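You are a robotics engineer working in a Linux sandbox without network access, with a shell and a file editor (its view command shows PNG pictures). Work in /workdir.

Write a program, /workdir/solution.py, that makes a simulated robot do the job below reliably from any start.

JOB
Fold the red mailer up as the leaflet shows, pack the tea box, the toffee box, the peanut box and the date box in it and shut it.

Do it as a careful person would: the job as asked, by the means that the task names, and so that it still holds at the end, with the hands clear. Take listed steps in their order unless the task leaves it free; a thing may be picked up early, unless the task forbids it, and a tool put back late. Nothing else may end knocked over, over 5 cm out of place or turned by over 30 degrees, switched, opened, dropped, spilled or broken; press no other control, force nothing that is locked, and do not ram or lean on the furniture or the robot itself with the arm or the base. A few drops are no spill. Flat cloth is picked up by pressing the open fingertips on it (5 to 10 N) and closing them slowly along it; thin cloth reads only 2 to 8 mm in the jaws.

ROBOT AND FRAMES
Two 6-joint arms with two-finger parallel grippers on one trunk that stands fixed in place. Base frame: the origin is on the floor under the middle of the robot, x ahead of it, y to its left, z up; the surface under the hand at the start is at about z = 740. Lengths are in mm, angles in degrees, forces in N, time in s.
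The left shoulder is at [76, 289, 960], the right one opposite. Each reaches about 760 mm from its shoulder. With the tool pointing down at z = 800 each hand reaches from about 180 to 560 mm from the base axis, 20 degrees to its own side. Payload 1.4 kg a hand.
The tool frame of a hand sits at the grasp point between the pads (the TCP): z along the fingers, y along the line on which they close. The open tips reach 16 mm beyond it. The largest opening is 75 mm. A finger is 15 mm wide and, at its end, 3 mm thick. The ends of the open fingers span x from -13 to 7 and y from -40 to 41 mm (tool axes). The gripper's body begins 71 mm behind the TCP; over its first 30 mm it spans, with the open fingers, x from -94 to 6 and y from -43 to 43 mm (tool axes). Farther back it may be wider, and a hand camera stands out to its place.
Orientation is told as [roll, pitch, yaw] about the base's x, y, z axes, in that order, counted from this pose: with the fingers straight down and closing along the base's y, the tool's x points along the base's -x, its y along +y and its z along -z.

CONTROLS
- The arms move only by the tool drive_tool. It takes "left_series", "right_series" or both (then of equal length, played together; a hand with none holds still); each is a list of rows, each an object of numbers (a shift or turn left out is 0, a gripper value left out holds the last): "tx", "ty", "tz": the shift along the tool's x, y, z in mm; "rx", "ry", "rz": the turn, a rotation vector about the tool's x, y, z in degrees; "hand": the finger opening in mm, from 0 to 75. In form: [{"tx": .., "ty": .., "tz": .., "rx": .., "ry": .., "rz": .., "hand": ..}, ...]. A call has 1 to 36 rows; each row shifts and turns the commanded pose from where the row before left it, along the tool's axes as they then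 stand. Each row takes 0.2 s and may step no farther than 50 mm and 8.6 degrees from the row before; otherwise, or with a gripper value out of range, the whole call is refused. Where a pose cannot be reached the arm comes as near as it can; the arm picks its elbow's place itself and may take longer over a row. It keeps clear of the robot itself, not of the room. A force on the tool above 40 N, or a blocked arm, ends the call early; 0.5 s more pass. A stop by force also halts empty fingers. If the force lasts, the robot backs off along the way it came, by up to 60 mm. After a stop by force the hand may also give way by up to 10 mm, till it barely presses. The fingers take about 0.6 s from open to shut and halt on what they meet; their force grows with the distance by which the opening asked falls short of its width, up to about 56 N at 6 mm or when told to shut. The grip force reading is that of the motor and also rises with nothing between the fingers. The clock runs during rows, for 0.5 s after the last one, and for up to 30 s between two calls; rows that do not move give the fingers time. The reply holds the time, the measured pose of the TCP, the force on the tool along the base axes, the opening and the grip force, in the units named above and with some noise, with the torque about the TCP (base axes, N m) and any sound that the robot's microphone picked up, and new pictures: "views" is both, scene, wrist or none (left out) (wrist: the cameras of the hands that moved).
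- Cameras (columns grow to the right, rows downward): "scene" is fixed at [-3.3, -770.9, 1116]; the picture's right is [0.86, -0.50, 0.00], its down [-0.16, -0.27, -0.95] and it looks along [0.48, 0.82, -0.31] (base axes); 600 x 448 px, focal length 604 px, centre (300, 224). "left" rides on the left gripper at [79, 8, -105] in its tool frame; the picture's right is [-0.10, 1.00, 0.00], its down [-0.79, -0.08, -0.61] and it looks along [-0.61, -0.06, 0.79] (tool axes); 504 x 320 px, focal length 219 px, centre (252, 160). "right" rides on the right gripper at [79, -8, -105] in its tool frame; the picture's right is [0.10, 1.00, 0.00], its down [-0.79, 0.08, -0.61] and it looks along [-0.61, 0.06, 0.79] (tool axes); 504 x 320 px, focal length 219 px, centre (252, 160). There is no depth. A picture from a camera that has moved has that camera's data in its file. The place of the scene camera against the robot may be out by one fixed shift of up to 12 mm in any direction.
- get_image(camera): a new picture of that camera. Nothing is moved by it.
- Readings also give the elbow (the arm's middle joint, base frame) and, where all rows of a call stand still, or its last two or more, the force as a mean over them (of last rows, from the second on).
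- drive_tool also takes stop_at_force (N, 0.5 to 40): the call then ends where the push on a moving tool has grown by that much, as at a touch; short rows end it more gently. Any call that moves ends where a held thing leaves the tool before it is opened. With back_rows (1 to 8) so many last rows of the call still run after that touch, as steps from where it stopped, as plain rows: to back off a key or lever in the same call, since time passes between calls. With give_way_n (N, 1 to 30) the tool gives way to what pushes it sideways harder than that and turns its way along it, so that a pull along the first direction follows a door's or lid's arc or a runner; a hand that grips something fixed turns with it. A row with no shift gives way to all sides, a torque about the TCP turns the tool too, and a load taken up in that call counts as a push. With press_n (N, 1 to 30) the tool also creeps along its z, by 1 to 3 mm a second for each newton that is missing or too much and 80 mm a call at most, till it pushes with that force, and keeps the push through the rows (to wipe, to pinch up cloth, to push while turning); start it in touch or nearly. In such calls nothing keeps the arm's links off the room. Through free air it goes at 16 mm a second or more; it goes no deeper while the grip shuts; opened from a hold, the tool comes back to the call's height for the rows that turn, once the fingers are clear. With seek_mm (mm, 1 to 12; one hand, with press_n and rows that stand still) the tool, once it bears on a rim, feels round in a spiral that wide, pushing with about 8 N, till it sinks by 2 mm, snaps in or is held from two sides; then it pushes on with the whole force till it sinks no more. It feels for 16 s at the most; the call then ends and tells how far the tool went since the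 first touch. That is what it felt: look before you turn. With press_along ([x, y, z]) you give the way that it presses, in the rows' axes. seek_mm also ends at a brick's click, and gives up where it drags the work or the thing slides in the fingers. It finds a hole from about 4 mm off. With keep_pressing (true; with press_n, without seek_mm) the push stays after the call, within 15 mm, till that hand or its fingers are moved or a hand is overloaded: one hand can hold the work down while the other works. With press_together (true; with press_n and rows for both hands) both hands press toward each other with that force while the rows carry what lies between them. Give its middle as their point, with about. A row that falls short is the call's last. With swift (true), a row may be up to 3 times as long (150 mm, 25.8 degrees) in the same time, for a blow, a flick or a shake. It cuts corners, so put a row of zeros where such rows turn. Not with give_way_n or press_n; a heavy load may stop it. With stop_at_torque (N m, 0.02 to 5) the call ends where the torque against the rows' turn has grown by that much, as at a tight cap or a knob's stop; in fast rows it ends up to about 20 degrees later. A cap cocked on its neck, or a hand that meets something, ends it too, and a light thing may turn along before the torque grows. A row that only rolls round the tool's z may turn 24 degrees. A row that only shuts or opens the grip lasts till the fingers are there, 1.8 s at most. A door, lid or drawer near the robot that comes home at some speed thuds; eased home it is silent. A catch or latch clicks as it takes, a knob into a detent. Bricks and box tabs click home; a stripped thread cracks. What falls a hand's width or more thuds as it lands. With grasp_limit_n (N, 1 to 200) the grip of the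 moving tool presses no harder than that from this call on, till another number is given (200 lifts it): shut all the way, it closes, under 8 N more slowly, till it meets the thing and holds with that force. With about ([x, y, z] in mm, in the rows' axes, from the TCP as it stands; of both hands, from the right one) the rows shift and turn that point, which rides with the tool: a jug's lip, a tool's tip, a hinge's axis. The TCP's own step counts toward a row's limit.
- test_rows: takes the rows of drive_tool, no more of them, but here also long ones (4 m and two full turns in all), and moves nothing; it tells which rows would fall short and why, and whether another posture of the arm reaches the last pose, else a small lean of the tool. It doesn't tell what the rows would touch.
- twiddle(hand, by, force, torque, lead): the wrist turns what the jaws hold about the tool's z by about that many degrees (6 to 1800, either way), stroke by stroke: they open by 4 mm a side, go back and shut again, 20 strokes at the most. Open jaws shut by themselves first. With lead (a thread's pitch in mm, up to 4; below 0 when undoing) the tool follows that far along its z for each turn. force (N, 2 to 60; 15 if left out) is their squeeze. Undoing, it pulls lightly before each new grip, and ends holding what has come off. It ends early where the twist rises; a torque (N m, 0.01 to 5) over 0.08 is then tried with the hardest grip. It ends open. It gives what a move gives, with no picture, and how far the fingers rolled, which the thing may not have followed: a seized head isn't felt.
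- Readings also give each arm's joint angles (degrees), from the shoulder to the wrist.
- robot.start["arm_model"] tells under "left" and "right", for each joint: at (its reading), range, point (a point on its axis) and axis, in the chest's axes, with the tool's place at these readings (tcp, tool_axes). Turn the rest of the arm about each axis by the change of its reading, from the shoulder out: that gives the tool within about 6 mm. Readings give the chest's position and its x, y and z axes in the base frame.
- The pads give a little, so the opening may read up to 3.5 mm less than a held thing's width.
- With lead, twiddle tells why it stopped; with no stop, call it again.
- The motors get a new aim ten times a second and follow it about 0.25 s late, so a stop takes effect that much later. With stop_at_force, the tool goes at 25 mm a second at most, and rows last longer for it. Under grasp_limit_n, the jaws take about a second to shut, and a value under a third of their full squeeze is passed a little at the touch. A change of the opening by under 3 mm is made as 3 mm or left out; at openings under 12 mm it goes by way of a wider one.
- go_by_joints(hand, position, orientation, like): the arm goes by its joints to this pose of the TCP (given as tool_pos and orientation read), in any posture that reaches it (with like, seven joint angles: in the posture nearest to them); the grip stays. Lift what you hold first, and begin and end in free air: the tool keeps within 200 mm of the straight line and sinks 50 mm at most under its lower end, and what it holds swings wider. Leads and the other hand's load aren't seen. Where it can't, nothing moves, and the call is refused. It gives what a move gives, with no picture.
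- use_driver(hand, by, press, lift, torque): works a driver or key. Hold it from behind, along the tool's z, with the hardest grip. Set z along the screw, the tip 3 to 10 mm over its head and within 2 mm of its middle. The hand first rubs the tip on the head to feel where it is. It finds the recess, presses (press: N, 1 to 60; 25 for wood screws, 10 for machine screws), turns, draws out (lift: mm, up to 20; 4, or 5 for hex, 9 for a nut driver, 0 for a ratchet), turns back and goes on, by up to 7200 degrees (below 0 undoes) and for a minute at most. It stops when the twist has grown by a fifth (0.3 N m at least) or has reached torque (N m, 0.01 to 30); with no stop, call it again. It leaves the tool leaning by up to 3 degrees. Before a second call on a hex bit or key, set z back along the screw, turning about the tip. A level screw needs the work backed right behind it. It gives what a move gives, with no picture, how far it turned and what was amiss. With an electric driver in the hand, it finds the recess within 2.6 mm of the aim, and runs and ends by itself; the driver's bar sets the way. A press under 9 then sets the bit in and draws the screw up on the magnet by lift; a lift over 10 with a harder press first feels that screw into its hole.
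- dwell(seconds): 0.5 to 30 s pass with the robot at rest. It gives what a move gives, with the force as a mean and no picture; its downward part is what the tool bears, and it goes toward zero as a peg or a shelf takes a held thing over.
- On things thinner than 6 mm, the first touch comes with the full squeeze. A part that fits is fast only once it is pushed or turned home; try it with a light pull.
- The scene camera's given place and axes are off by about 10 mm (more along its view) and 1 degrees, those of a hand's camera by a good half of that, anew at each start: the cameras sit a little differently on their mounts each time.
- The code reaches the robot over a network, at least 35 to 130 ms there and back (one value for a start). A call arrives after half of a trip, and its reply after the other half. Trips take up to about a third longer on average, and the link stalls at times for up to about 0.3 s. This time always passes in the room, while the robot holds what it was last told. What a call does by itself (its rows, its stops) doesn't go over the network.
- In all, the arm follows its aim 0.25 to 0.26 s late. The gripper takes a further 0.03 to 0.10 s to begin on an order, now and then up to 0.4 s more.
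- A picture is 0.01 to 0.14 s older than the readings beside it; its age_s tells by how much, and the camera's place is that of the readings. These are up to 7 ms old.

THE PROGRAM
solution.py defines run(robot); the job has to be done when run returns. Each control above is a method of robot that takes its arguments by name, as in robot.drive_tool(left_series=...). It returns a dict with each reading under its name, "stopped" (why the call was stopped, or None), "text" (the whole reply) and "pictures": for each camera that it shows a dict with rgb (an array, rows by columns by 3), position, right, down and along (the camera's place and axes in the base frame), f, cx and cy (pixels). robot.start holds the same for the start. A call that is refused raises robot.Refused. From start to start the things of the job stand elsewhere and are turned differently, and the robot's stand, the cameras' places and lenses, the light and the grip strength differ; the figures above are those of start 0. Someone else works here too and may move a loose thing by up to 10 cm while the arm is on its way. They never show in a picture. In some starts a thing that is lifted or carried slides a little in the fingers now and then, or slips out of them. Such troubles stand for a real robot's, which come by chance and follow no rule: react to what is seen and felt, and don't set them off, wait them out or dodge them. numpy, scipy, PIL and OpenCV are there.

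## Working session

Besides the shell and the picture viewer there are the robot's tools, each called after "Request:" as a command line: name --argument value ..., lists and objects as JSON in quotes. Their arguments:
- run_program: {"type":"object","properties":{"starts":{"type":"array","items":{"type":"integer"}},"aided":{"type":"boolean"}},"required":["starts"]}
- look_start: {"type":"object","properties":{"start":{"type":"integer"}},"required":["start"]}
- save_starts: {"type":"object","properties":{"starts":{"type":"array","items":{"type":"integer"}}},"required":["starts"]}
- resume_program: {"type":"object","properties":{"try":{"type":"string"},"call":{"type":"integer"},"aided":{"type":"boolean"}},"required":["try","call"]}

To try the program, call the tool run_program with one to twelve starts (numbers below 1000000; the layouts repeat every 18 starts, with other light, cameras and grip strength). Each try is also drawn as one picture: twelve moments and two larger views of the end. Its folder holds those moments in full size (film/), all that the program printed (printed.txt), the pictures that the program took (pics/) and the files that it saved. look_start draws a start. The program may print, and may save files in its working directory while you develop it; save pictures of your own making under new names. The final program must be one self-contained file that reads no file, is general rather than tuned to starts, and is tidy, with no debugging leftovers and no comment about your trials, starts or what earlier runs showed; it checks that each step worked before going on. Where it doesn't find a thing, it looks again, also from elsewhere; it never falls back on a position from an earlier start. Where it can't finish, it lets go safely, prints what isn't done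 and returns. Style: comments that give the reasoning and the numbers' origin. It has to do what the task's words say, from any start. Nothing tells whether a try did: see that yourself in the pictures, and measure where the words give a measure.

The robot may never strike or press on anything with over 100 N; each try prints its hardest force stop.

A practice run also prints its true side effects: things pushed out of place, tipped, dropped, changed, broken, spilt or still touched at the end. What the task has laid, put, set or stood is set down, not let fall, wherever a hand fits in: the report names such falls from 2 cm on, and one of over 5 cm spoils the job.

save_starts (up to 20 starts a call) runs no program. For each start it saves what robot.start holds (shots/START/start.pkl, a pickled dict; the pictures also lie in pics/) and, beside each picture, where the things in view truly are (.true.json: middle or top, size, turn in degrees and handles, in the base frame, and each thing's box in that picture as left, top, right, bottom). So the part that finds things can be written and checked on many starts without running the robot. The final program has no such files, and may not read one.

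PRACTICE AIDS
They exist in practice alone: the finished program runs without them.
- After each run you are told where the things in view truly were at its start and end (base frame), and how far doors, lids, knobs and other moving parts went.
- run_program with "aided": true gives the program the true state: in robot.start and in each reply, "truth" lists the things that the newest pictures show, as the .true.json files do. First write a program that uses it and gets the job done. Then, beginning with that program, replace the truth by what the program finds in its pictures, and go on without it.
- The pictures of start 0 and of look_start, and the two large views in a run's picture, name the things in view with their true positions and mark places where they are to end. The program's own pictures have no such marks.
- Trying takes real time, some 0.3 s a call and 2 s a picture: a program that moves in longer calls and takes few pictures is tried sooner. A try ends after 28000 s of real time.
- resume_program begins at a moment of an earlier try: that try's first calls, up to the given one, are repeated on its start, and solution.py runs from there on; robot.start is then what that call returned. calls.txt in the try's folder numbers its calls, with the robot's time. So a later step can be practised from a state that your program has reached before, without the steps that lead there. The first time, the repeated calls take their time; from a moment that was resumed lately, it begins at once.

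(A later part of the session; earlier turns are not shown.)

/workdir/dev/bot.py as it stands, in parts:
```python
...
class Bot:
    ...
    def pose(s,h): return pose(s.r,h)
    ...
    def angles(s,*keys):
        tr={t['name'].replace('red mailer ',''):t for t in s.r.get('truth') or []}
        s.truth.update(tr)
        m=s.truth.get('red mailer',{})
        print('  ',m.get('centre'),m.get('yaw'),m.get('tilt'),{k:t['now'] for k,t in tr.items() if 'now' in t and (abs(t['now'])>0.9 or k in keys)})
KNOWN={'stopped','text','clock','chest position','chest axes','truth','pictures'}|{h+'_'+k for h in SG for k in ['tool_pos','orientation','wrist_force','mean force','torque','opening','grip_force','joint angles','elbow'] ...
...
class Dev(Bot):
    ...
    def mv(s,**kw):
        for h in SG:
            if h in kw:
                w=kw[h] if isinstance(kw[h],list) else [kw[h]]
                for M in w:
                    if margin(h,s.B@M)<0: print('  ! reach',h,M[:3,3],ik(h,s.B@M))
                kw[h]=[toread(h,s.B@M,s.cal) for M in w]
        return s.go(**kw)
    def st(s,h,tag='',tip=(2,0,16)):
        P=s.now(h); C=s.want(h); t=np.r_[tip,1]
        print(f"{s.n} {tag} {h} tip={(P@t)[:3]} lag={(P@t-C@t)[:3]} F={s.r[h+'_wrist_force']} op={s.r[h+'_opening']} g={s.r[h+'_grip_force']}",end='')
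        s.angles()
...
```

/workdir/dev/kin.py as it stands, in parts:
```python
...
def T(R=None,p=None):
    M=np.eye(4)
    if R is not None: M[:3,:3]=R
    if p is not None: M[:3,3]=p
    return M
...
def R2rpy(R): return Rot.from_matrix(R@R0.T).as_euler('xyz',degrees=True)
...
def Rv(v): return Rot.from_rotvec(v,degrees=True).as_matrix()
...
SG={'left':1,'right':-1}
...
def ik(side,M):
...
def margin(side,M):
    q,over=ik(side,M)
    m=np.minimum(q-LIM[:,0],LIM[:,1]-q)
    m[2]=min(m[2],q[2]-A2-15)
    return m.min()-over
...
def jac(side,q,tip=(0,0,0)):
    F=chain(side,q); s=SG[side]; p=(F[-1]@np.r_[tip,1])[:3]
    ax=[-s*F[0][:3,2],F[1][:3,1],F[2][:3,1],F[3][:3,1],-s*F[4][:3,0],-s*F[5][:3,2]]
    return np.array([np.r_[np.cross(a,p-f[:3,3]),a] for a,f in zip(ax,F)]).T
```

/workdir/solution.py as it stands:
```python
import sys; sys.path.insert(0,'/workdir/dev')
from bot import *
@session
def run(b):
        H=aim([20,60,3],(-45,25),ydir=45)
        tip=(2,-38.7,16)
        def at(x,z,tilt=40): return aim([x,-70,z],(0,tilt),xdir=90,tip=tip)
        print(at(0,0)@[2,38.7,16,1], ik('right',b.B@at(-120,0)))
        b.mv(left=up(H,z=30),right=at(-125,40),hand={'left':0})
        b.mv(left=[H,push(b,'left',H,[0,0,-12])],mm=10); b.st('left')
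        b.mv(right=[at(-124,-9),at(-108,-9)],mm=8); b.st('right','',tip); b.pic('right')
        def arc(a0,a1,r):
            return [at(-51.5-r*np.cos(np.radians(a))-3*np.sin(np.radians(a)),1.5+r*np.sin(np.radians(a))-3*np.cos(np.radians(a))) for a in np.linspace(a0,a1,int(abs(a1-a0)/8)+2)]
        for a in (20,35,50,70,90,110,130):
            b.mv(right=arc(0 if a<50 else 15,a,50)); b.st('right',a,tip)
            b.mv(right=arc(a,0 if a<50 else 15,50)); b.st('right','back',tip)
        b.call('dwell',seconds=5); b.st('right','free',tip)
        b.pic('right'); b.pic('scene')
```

```bash
cd /workdir; ./o; ./p 3
```

```text
[ 59.3 -70.   49.8   1. ] (array([ 51.8,  24.4, 145.3, -16.9, 120.4, 134.4]), 0)
  ! reach right [-105.6  -72.    77.1] (array([ 52.7,  13.9, 144.5,  -5.3, 120.8, 135.3]), 0)
   ! margin right -20.4
   ! None {'right hand out of reach, approached as far as the arm can': 'row 12 (row 12: joint 6 at its end (1 is at the shoulder); short by 18.0 mm and 4.0 degrees)'}
2  left tip=[16.4 62.9  1.7] lag=[ 40.9 -22.5  36.3] F=[-6.0, 1.8, 12.4] op=0.0 g=35.9   [432.0, 25.0, 741.0] -90.0 0 {}
  ! reach right [-104.6  -72.    28.1] (array([ 52.5,  26.5, 145.8, -19.3, 120.7, 135.2]), 0)
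  ! reach right [-88.6 -72.   28.1] (array([ 49.9,  27.6, 143.7, -19.7, 119.5, 132.4]), 0)
   ! margin right -20.4
3  right tip=[-118.9 -126.    13.3] lag=[-10.9 -56.   22.3] F=[-2.3, -1.1, 2.0] op=74.9 g=0.1   [432.0, 25.0, 741.0] -90.0 0 {}
  ! reach right [-82.1 -72.   35.6] (array([ 48.8,  26.2, 142.8, -17.8, 119. , 131.4]), 0)
  ! reach right [-82.1 -72.   41.5] (array([ 48.8,  24.7, 142.8, -16.3, 119. , 131.4]), 0)
  ! reach right [-81.5 -72.   47.2] (array([ 48.7,  23.3, 142.6, -14.8, 119. , 131.3]), 0)
  ! reach right [-80.1 -72.   52.9] (array([ 48.5,  22.1, 142.2, -13.3, 118.9, 131.1]), 0)
   ! margin right -16.4
5 20 right tip=[-109.9 -123.7   35.4] lag=[-10.4 -53.7  19.6] F=[-1.5, 1.0, -5.5] op=74.9 g=0.0   [432.0, 25.0, 741.0] -90.0 0 {}
  ! reach right [-80.1 -72.   52.9] (array([ 48.5,  22.1, 142.2, -13.3, 118.9, 131.1]), 0)
  ! reach right [-81.5 -72.   47.2] (array([ 48.7,  23.3, 142.6, -14.8, 119. , 131.3]), 0)
  ! reach right [-82.1 -72.   41.5] (array([ 48.8,  24.7, 142.8, -16.3, 119. , 131.4]), 0)
  ! reach right [-82.1 -72.   35.6] (array([ 48.8,  26.2, 142.8, -17.8, 119. , 131.4]), 0)
   ! margin right -16.4
6 back right tip=[-109.8 -123.5   22.2] lag=[ -8.3 -53.5  23.7] F=[-1.2, -0.2, 1.8] op=74.9 g=0.0   [432.0, 25.0, 741.0] -90.0 0 {}
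  ! reach right [-82.1 -72.   35.6] (array([ 48.8,  26.2, 142.8, -17.8, 119. , 131.4]), 0)
  ! reach right [-82.1 -72.   41.7] (array([ 48.8,  24.6, 142.7, -16.2, 119. , 131.4]), 0)
  ! reach right [-81.4 -72.   47.8] (array([ 48.7,  23.2, 142.5, -14.6, 119. , 131.3]), 0)
  ! reach right [-79.9 -72.   53.8] (array([ 48.5,  21.9, 142.2, -13.1, 118.9, 131. ]), 0)
  ! reach right [-77.7 -72.   59.5] (array([ 48.1,  20.7, 141.7, -11.6, 118.7, 130.7]), 0)
  ! reach right [-74.8 -72.   64.9] (array([ 47.7,  19.8, 141.1, -10.2, 118.5, 130.3]), 0)
   ! margin right -16.4
7 35 right tip=[-103.9 -121.7   46.1] lag=[ -9.7 -51.7  18.4] F=[0.1, 1.7, -4.8] op=74.9 g=0.1   [432.0, 25.0, 741.0] -90.0 0 {}
  ! reach right [-74.8 -72.   64.9] (array([ 47.7,  19.8, 141.1, -10.2, 118.5, 130.3]), 0)
  ! reach right [-77.7 -72.   59.5] (array([ 48.1,  20.7, 141.7, -11.6, 118.7, 130.7]), 0)
  ! reach right [-79.9 -72.   53.8] (array([ 48.5,  21.9, 142.2, -13.1, 118.9, 131. ]), 0)
  ! reach right [-81.4 -72.   47.8] (array([ 48.7,  23.2, 142.5, -14.6, 119. , 131.3]), 0)
  ! reach right [-82.1 -72.   41.7] (array([ 48.8,  24.6, 142.7, -16.2, 119. , 131.4]), 0)
  ! reach right [-82.1 -72.   35.6] (array([ 48.8,  26.2, 142.8, -17.8, 119. , 131.4]), 0)
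   ! margin right -16.4
8 back right tip=[-110.4 -123.7   22.1] lag=[ -8.9 -53.7  23.6] F=[0.3, 0.3, 0.9] op=74.9 g=0.1   [432.0, 25.0, 741.0] -90.0 0 {}
  ! reach right [-81.2 -72.   48.7] (array([ 48.7,  23. , 142.5, -14.4, 119. , 131.2]), 0)
  ! reach right [-79.6 -72.   54.6] (array([ 48.4,  21.7, 142.1, -12.8, 118.8, 131. ]), 0)
  ! reach right [-77.3 -72.   60.2] (array([ 48.1,  20.6, 141.6, -11.4, 118.7, 130.6]), 0)
  ! reach right [-74.4 -72.   65.6] (array([ 47.6,  19.6, 141. , -10. , 118.4, 130.2]), 0)
  ! reach right [-70.8 -72.   70.5] (array([ 47.1,  18.9, 140.2,  -8.8, 118.2, 129.7]), 0)
  ! reach right [-66.6 -72.   75. ] (array([ 46.5,  18.3, 139.4,  -7.7, 117.9, 129.1]), 0)
   ! margin right -16.3
9 50 right tip=[ -95.2 -118.9   56.8] lag=[ -9.2 -48.9  18.9] F=[3.0, 3.4, -1.9] op=74.9 g=0.1   [432.0, 25.0, 741.0] -90.0 0 {}
  ! reach right [-66.6 -72.   75. ] (array([ 46.5,  18.3, 139.4,  -7.7, 117.9, 129.1]), 0)
  ! reach right [-70.8 -72.   70.5] (array([ 47.1,  18.9, 140.2,  -8.8, 118.2, 129.7]), 0)
  ! reach right [-74.4 -72.   65.6] (array([ 47.6,  19.6, 141. , -10. , 118.4, 130.2]), 0)
  ! reach right [-77.3 -72.   60.2] (array([ 48.1,  20.6, 141.6, -11.4, 118.7, 130.6]), 0)
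  ! reach right [-79.6 -72.   54.6] (array([ 48.4,  21.7, 142.1, -12.8, 118.8, 131. ]), 0)
  ! reach right [-81.2 -72.   48.7] (array([ 48.7,  23. , 142.5, -14.4, 119. , 131.2]), 0)
   ! margin right -16.3
10 back right tip=[-109.2 -122.4   35.1] lag=[ -8.6 -52.4  23.6] F=[-0.2, -0.4, 2.6] op=74.9 g=0.0   [432.0, 25.0, 741.0] -90.0 0 {}
  ! reach right [-81.2 -72.   48.7] (array([ 48.7,  23. , 142.5, -14.4, 119. , 131.2]), 0)
  ! reach right [-79.4 -72.   55.3] (array([ 48.4,  21.6, 142.1, -12.7, 118.8, 131. ]), 0)
  ! reach right [-76.7 -72.   61.6] (array([ 48. ,  20.3, 141.5, -11. , 118.6, 130.5]), 0)
  ! reach right [-73.1 -72.   67.5] (array([ 47.5,  19.3, 140.7,  -9.5, 118.3, 130. ]), 0)
  ! reach right [-68.8 -72.   72.8] (array([ 46.8,  18.6, 139.9,  -8.2, 118. , 129.4]), 0)
  ! reach right [-63.8 -72.   77.5] (array([ 46.1,  18.1, 138.9,  -7.1, 117.7, 128.7]), 0)
  ! reach right [-58.2 -72.   81.4] (array([ 45.3,  17.9, 137.8,  -6.2, 117.3, 127.9]), 0)
  ! reach right [-52.1 -72.   84.6] (array([ 44.5,  17.9, 136.7,  -5.5, 116.8, 127.1]), 0)
   ! margin right -16.3
11 70 right tip=[ -79.2 -113.2   69.3] lag=[ -7.8 -43.2  21.8] F=[3.1, 2.3, -1.4] op=74.9 g=0.1   [432.0, 25.0, 741.0] -90.0 0 {}
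  ! reach right [-52.1 -72.   84.6] (array([ 44.5,  17.9, 136.7,  -5.5, 116.8, 127.1]), 0)
  ! reach right [-58.2 -72.   81.4] (array([ 45.3,  17.9, 137.8,  -6.2, 117.3, 127.9]), 0)
  ! reach right [-63.8 -72.   77.5] (array([ 46.1,  18.1, 138.9,  -7.1, 117.7, 128.7]), 0)
  ! reach right [-68.8 -72.   72.8] (array([ 46.8,  18.6, 139.9,  -8.2, 118. , 129.4]), 0)
  ! reach right [-73.1 -72.   67.5] (array([ 47.5,  19.3, 140.7,  -9.5, 118.3, 130. ]), 0)
  ! reach right [-76.7 -72.   61.6] (array([ 48. ,  20.3, 141.5, -11. , 118.6, 130.5]), 0)
  ! reach right [-79.4 -72.   55.3] (array([ 48.4,  21.6, 142.1, -12.7, 118.8, 131. ]), 0)
  ! reach right [-81.2 -72.   48.7] (array([ 48.7,  23. , 142.5, -14.4, 119. , 131.2]), 0)
   ! margin right -16.3
12 back right tip=[-108.8 -121.8   34.9] lag=[ -8.2 -51.8  23.4] F=[0.2, -0.8, 1.2] op=74.9 g=0.1   [432.0, 25.0, 741.0] -90.0 0 {}
  ! reach right [-81.2 -72.   48.7] (array([ 48.7,  23. , 142.5, -14.4, 119. , 131.2]), 0)
  ! reach right [-79.5 -72.   55. ] (array([ 48.4,  21.6, 142.1, -12.7, 118.8, 131. ]), 0)
  ! reach right [-76.9 -72.   61. ] (array([ 48. ,  20.4, 141.5, -11.2, 118.6, 130.6]), 0)
  ! reach right [-73.6 -72.   66.7] (array([ 47.5,  19.5, 140.8,  -9.7, 118.4, 130.1]), 0)
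  ! reach right [-69.6 -72.   71.9] (array([ 46.9,  18.7, 140. ,  -8.5, 118.1, 129.5]), 0)
  ! reach right [-65.  -72.   76.5] (array([ 46.3,  18.2, 139.1,  -7.3, 117.8, 128.8]), 0)
  ! reach right [-59.7 -72.   80.4] (array([ 45.5,  17.9, 138.1,  -6.4, 117.4, 128.1]), 0)
  ! reach right [-54.  -72.   83.7] (array([ 44.7,  17.9, 137.1,  -5.7, 117. , 127.4]), 0)
  ! reach right [-48.  -72.   86.2] (array([ 43.9,  18.1, 136. ,  -5.1, 116.6, 126.6]), 0)
  ! reach right [-41.6 -72.   87.8] (array([ 43.1,  18.5, 134.8,  -4.8, 116.1, 125.8]), 0)
  ! reach right [-35.1 -72.   88.6] (array([ 42.3,  19.1, 133.7,  -4.6, 115.7, 125. ]), 0)
   ! margin right -16.3
13 90 right tip=[ -62.9 -111.5   71. ] lag=[ -8.4 -41.5  19.5] F=[-5.1, -2.1, 0.4] op=74.9 g=0.2   [432.0, 25.0, 741.0] -90.0 0 {}
  ! reach right [-35.1 -72.   88.6] (array([ 42.3,  19.1, 133.7,  -4.6, 115.7, 125. ]), 0)
  ! reach right [-41.6 -72.   87.8] (array([ 43.1,  18.5, 134.8,  -4.8, 116.1, 125.8]), 0)
  ! reach right [-48.  -72.   86.2] (array([ 43.9,  18.1, 136. ,  -5.1, 116.6, 126.6]), 0)
  ! reach right [-54.  -72.   83.7] (array([ 44.7,  17.9, 137.1,  -5.7, 117. , 127.4]), 0)
  ! reach right [-59.7 -72.   80.4] (array([ 45.5,  17.9, 138.1,  -6.4, 117.4, 128.1]), 0)
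  ! reach right [-65.  -72.   76.5] (array([ 46.3,  18.2, 139.1,  -7.3, 117.8, 128.8]), 0)
  ! reach right [-69.6 -72.   71.9] (array([ 46.9,  18.7, 140. ,  -8.5, 118.1, 129.5]), 0)
  ! reach right [-73.6 -72.   66.7] (array([ 47.5,  19.5, 140.8,  -9.7, 118.4, 130.1]), 0)
  ! reach right [-76.9 -72.   61. ] (array([ 48. ,  20.4, 141.5, -11.2, 118.6, 130.6]), 0)
  ! reach right [-79.5 -72.   55. ] (array([ 48.4,  21.6, 142.1, -12.7, 118.8, 131. ]), 0)
  ! reach right [-81.2 -72.   48.7] (array([ 48.7,  23. , 142.5, -14.4, 119. , 131.2]), 0)
   ! margin right -16.3
14 back right tip=[-109.6 -122.3   34.7] lag=[ -9.  -52.3  23.1] F=[0.1, -0.7, 0.8] op=74.9 g=0.1   [432.0, 25.0, 741.0] -90.0 0 {}
  ! reach right [-81.2 -72.   48.7] (array([ 48.7,  23. , 142.5, -14.4, 119. , 131.2]), 0)
  ! reach right [-79.4 -72.   55.3] (array([ 48.4,  21.6, 142. , -12.6, 118.8, 131. ]), 0)
  ! reach right [-76.6 -72.   61.7] (array([ 48. ,  20.3, 141.4, -11. , 118.6, 130.5]), 0)
  ! reach right [-73.  -72.   67.6] (array([ 47.4,  19.3, 140.7,  -9.5, 118.3, 130. ]), 0)
  ! reach right [-68.6 -72.   72.9] (array([ 46.8,  18.6, 139.8,  -8.2, 118. , 129.4]), 0)
  ! reach right [-63.6 -72.   77.6] (array([ 46.1,  18.1, 138.8,  -7.1, 117.7, 128.6]), 0)
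  ! reach right [-57.9 -72.   81.6] (array([ 45.3,  17.9, 137.8,  -6.1, 117.3, 127.9]), 0)
  ! reach right [-51.7 -72.   84.7] (array([ 44.4,  17.9, 136.6,  -5.4, 116.8, 127.1]), 0)
  ! reach right [-45.2 -72.   87. ] (array([ 43.6,  18.2, 135.5,  -4.9, 116.4, 126.2]), 0)
  ! reach right [-38.4 -72.   88.3] (array([ 42.7,  18.8, 134.3,  -4.6, 115.9, 125.4]), 0)
  ! reach right [-31.5 -72.   88.7] (array([ 41.8,  19.5, 133.1,  -4.6, 115.5, 124.6]), 0)
  ! reach right [-24.6 -72.   88.2] (array([ 41. ,  20.5, 131.9,  -4.7, 115. , 123.8]), 0)
  ! reach right [-17.9 -72.   86.6] (array([ 40.2,  21.5, 130.8,  -4.9, 114.6, 123.1]), 0)
   ! margin right -16.3
15 110 right tip=[ -47.2 -108.9   67. ] lag=[-10.  -38.9  17.5] F=[-1.5, -0.2, 1.0] op=74.9 g=0.1   [432.0, 25.0, 741.0] -90.0 0 {}
  ! reach right [-17.9 -72.   86.6] (array([ 40.2,  21.5, 130.8,  -4.9, 114.6, 123.1]), 0)
  ! reach right [-24.6 -72.   88.2] (array([ 41. ,  20.5, 131.9,  -4.7, 115. , 123.8]), 0)
  ! reach right [-31.5 -72.   88.7] (array([ 41.8,  19.5, 133.1,  -4.6, 115.5, 124.6]), 0)
  ! reach right [-38.4 -72.   88.3] (array([ 42.7,  18.8, 134.3,  -4.6, 115.9, 125.4]), 0)
  ! reach right [-45.2 -72.   87. ] (array([ 43.6,  18.2, 135.5,  -4.9, 116.4, 126.2]), 0)
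  ! reach right [-51.7 -72.   84.7] (array([ 44.4,  17.9, 136.6,  -5.4, 116.8, 127.1]), 0)
  ! reach right [-57.9 -72.   81.6] (array([ 45.3,  17.9, 137.8,  -6.1, 117.3, 127.9]), 0)
  ! reach right [-63.6 -72.   77.6] (array([ 46.1,  18.1, 138.8,  -7.1, 117.7, 128.6]), 0)
  ! reach right [-68.6 -72.   72.9] (array([ 46.8,  18.6, 139.8,  -8.2, 118. , 129.4]), 0)
  ! reach right [-73.  -72.   67.6] (array([ 47.4,  19.3, 140.7,  -9.5, 118.3, 130. ]), 0)
  ! reach right [-76.6 -72.   61.7] (array([ 48. ,  20.3, 141.4, -11. , 118.6, 130.5]), 0)
  ! reach right [-79.4 -72.   55.3] (array([ 48.4,  21.6, 142. , -12.6, 118.8, 131. ]), 0)
  ! reach right [-81.2 -72.   48.7] (array([ 48.7,  23. , 142.5, -14.4, 119. , 131.2]), 0)
   ! margin right -16.3
16 back right tip=[-108.1 -121.6   34.6] lag=[ -7.6 -51.6  23. ] F=[0.7, -0.9, 4.9] op=74.9 g=0.0   [432.0, 25.0, 741.0] -90.0 0 {}
  ! reach right [-81.2 -72.   48.7] (array([ 48.7,  23. , 142.5, -14.4, 119. , 131.2]), 0)
  ! reach right [-79.4 -72.   55.1] (array([ 48.4,  21.6, 142.1, -12.7, 118.8, 131. ]), 0)
  ! reach right [-76.8 -72.   61.3] (array([ 48. ,  20.4, 141.5, -11.1, 118.6, 130.6]), 0)
  ! reach right [-73.4 -72.   67.1] (array([ 47.5,  19.4, 140.8,  -9.6, 118.4, 130.1]), 0)
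  ! reach right [-69.2 -72.   72.3] (array([ 46.9,  18.7, 139.9,  -8.4, 118.1, 129.5]), 0)
  ! reach right [-64.4 -72.   76.9] (array([ 46.2,  18.2, 139. ,  -7.2, 117.7, 128.8]), 0)
  ! reach right [-59.  -72.   80.9] (array([ 45.4,  17.9, 138. ,  -6.3, 117.3, 128. ]), 0)
  ! reach right [-53.1 -72.   84.1] (array([ 44.6,  17.9, 136.9,  -5.6, 116.9, 127.2]), 0)
  ! reach right [-46.9 -72.   86.5] (array([ 43.8,  18.1, 135.8,  -5. , 116.5, 126.4]), 0)
  ! reach right [-40.3 -72.   88. ] (array([ 42.9,  18.6, 134.6,  -4.7, 116.1, 125.6]), 0)
  ! reach right [-33.7 -72.   88.7] (array([ 42.1,  19.3, 133.5,  -4.6, 115.6, 124.8]), 0)
  ! reach right [-27.  -72.   88.5] (array([ 41.3,  20.1, 132.3,  -4.6, 115.2, 124.1]), 0)
  ! reach right [-20.4 -72.   87.3] (array([ 40.5,  21.1, 131.2,  -4.8, 114.8, 123.4]), 0)
  ! reach right [-14.  -72.   85.3] (array([ 39.8,  22.2, 130.2,  -5.2, 114.4, 122.7]), 0)
  ! reach right [ -7.9 -72.   82.5] (array([ 39.1,  23.5, 129.2,  -5.7, 114. , 122.1]), 0)
  ! reach right [ -2.3 -72.   78.9] (array([ 38.5,  24.8, 128.3,  -6.4, 113.7, 121.5]), 0)
   ! margin right -16.3
17 130 right tip=[ -32.2 -106.2   58.3] lag=[-10.6 -36.2  16.5] F=[0.1, 0.4, 2.9] op=74.9 g=0.0   [432.0, 25.0, 741.0] -90.0 0 {}
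  ! reach right [ -2.3 -72.   78.9] (array([ 38.5,  24.8, 128.3,  -6.4, 113.7, 121.5]), 0)
  ! reach right [ -7.9 -72.   82.5] (array([ 39.1,  23.5, 129.2,  -5.7, 114. , 122.1]), 0)
  ! reach right [-14.  -72.   85.3] (array([ 39.8,  22.2, 130.2,  -5.2, 114.4, 122.7]), 0)
  ! reach right [-20.4 -72.   87.3] (array([ 40.5,  21.1, 131.2,  -4.8, 114.8, 123.4]), 0)
  ! reach right [-27.  -72.   88.5] (array([ 41.3,  20.1, 132.3,  -4.6, 115.2, 124.1]), 0)
  ! reach right [-33.7 -72.   88.7] (array([ 42.1,  19.3, 133.5,  -4.6, 115.6, 124.8]), 0)
  ! reach right [-40.3 -72.   88. ] (array([ 42.9,  18.6, 134.6,  -4.7, 116.1, 125.6]), 0)
  ! reach right [-46.9 -72.   86.5] (array([ 43.8,  18.1, 135.8,  -5. , 116.5, 126.4]), 0)
  ! reach right [-53.1 -72.   84.1] (array([ 44.6,  17.9, 136.9,  -5.6, 116.9, 127.2]), 0)
  ! reach right [-59.  -72.   80.9] (array([ 45.4,  17.9, 138. ,  -6.3, 117.3, 128. ]), 0)
  ! reach right [-64.4 -72.   76.9] (array([ 46.2,  18.2, 139. ,  -7.2, 117.7, 128.8]), 0)
  ! reach right [-69.2 -72.   72.3] (array([ 46.9,  18.7, 139.9,  -8.4, 118.1, 129.5]), 0)
  ! reach right [-73.4 -72.   67.1] (array([ 47.5,  19.4, 140.8,  -9.6, 118.4, 130.1]), 0)
  ! reach right [-76.8 -72.   61.3] (array([ 48. ,  20.4, 141.5, -11.1, 118.6, 130.6]), 0)
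  ! reach right [-79.4 -72.   55.1] (array([ 48.4,  21.6, 142.1, -12.7, 118.8, 131. ]), 0)
  ! reach right [-81.2 -72.   48.7] (array([ 48.7,  23. , 142.5, -14.4, 119. , 131.2]), 0)
   ! margin right -16.3
18 back right tip=[-109.1 -122.2   34.7] lag=[ -8.5 -52.2  23.2] F=[-0.3, 0.1, 3.3] op=74.9 g=0.2   [432.0, 25.0, 741.0] -90.0 0 {}
19 free right tip=[-109.  -122.3   34.8] lag=[ -8.4 -52.3  23.3] F=[0.2, -0.3, 1.2] op=74.9 g=0.1   [432.0, 25.0, 741.0] -90.0 0 {}
```

View /workdir/tmp/m.png

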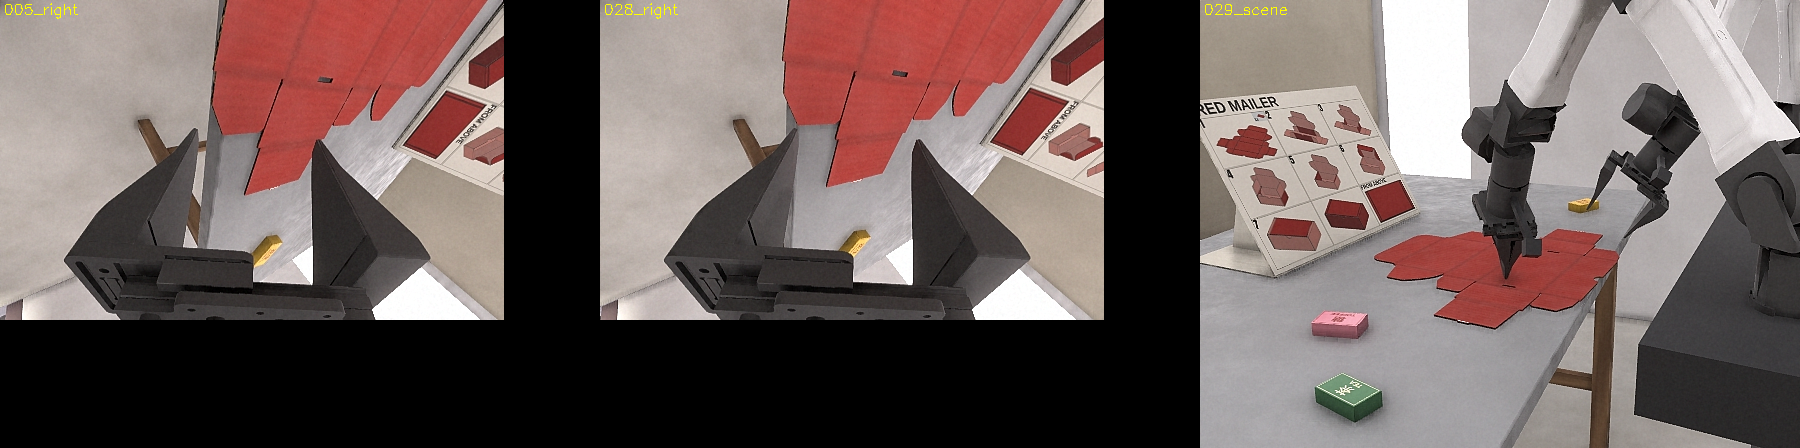

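```bash
cd /workdir; python3 - <<'E'
import re
s=open('dev/bot.py').read()
s=s.replace("if margin(h,s.B@M)<0: print('  ! reach',h,M[:3,3],ik(h,s.B@M))","if margin(h,s.B@M)<0: raise Exception(f'reach {h} {M[:3,3]} {ik(h,s.B@M)}')")
s=s.replace("""print('  ',m.get('centre'),m.get('yaw'),m.get('tilt'),{k:t['now'] for k,t in tr.items() if 'now' in t and (abs(t['now'])>0.9 or k in keys)})""","""print(' ',[int(v) for v in m.get('centre',[])],m.get('yaw'),m.get('tilt'),' '.join(f"{''.join(w[0] for w in k.split()).upper() if k!='lid' else 'LID'}={t['now']:.0f}" for k,t in sorted(tr.items()) if 'now' in t and (abs(t['now'])>0.9 or k in keys)))""")
s=s.replace("""print(f"{s.n} {tag} {h} tip={(P@t)[:3]} lag={(P@t-C@t)[:3]} F={s.r[h+'_wrist_force']} op={s.r[h+'_opening']} g={s.r[h+'_grip_force']}",end='')""","""print(f"{s.n} {tag} {h[0]} {(P@t)[:3]} lag{(P@t-C@t)[:3]} op{s.r[h+'_opening']:.0f}",end='')""")
open('dev/bot.py','w').write(s)
E
cat > dry <<'E'
#!/usr/bin/env python3
import sys,os,pickle; sys.path.insert(0,'/workdir/dev'); sys.path.insert(0,'/workdir')
from bot import *
class Fake:
    Refused=Exception
    def __init__(s,st):
        s.start=st; s.r=dict(st); s.r['pictures']={}; s.M={h:pose(st,h) for h in SG}; s.t=0
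    def drive_tool(s,**kw):
        for h in SG:
            for row in kw.get(h+'_series',[]):
                v=[row.get(k,0) for k in ('tx','ty','tz','rx','ry','rz')]
                s.M[h]=s.M[h]@T(Rv(v[3:]),v[:3])
                if 'hand' in row: s.r[h+'_opening']=row['hand']
            s.r[h+'_tool_pos']=list(s.M[h][:3,3]); s.r[h+'_orientation']=list(R2rpy(s.M[h][:3,:3]))
        s.t+=.6+.2*max(len(kw.get(h+'_series',[])) for h in SG); s.r['clock']=round(s.t,1)
        return dict(s.r)
    def dwell(s,seconds): s.t+=seconds; return dict(s.r)
    def get_image(s,camera): return dict(pictures={camera:s.start['pictures'][camera]},stopped=None)
import solution
os.chdir('/workdir/tmp')
st=pickle.load(open('/workdir/shots/17/start.pkl','rb'))
if len(sys.argv)>1:
    import glob
    st2=[e['r'] for e in pickle.load(open(glob.glob(f'/workdir/runs/{sys.argv[1]}*')[0]+'/log.pkl','rb')) if 'left_tool_pos' in e['r']][-1]; st={**st,**{k:v for k,v in st2.items() if k!='pictures'}}
f=Fake(st); solution.run(f)
L=open('out.txt').read().splitlines()
bad=[l for l in L if '!' in l or 'Exception' in l or 'Error' in l or 'solution.py' in l or l.startswith('#')]
print('\n'.join(bad[:12])); print('dry time',f.t)
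E
chmod +x dry; ./dry
python3 - <<'E'
import sys; sys.path.insert(0,'/workdir/dev')
from bot import *
np.set_printoptions(precision=2)
for run in ['006','008']:
    log=pickle.load(open(f'/workdir/runs/{run}_start17/log.pkl','rb'))
    X=[];Y=[]
    for e in log[3:]:
        r=e['r']
        if 'left_tool_pos' not in r: continue
        h='left';q=ik(h,pose(r,h))[0]; qc=ik(h,e['cmd'][h])[0]
        X.append(qc-q);Y.append(jac(h,q).T@np.r_[np.array(r[h+'_wrist_force'])/1000,r[h+'_torque']])
    print(np.mean(X,0),np.mean(Y,0),-np.mean(Y,0)/np.mean(X,0)*57.3)
E
```

```text
  File "/workdir/solution.py", line 9, in run
    if margin(h,s.B@M)<0: raise Exception(f'reach {h} {M[:3,3]} {ik(h,s.B@M)}')
Exception: reach right [-105.6  -72.    77.1] (array([ 52.7,  13.9, 144.5,  -5.3, 120.8, 135.3]), 0)
dry time 0
[-0.08  3.43  0.4  -2.16 -0.47 -0.36] [-0.05 -3.62 -0.6   0.65 -0.09  0.07] [-38.62  60.51  85.57  17.21 -10.64  10.5 ]
[-0.12  3.66  2.2   3.43  0.37  0.1 ] [-0.04 -4.62 -2.36 -0.35 -0.11  0.  ] [-20.23  72.35  61.46   5.9   16.5   -0.74]
```

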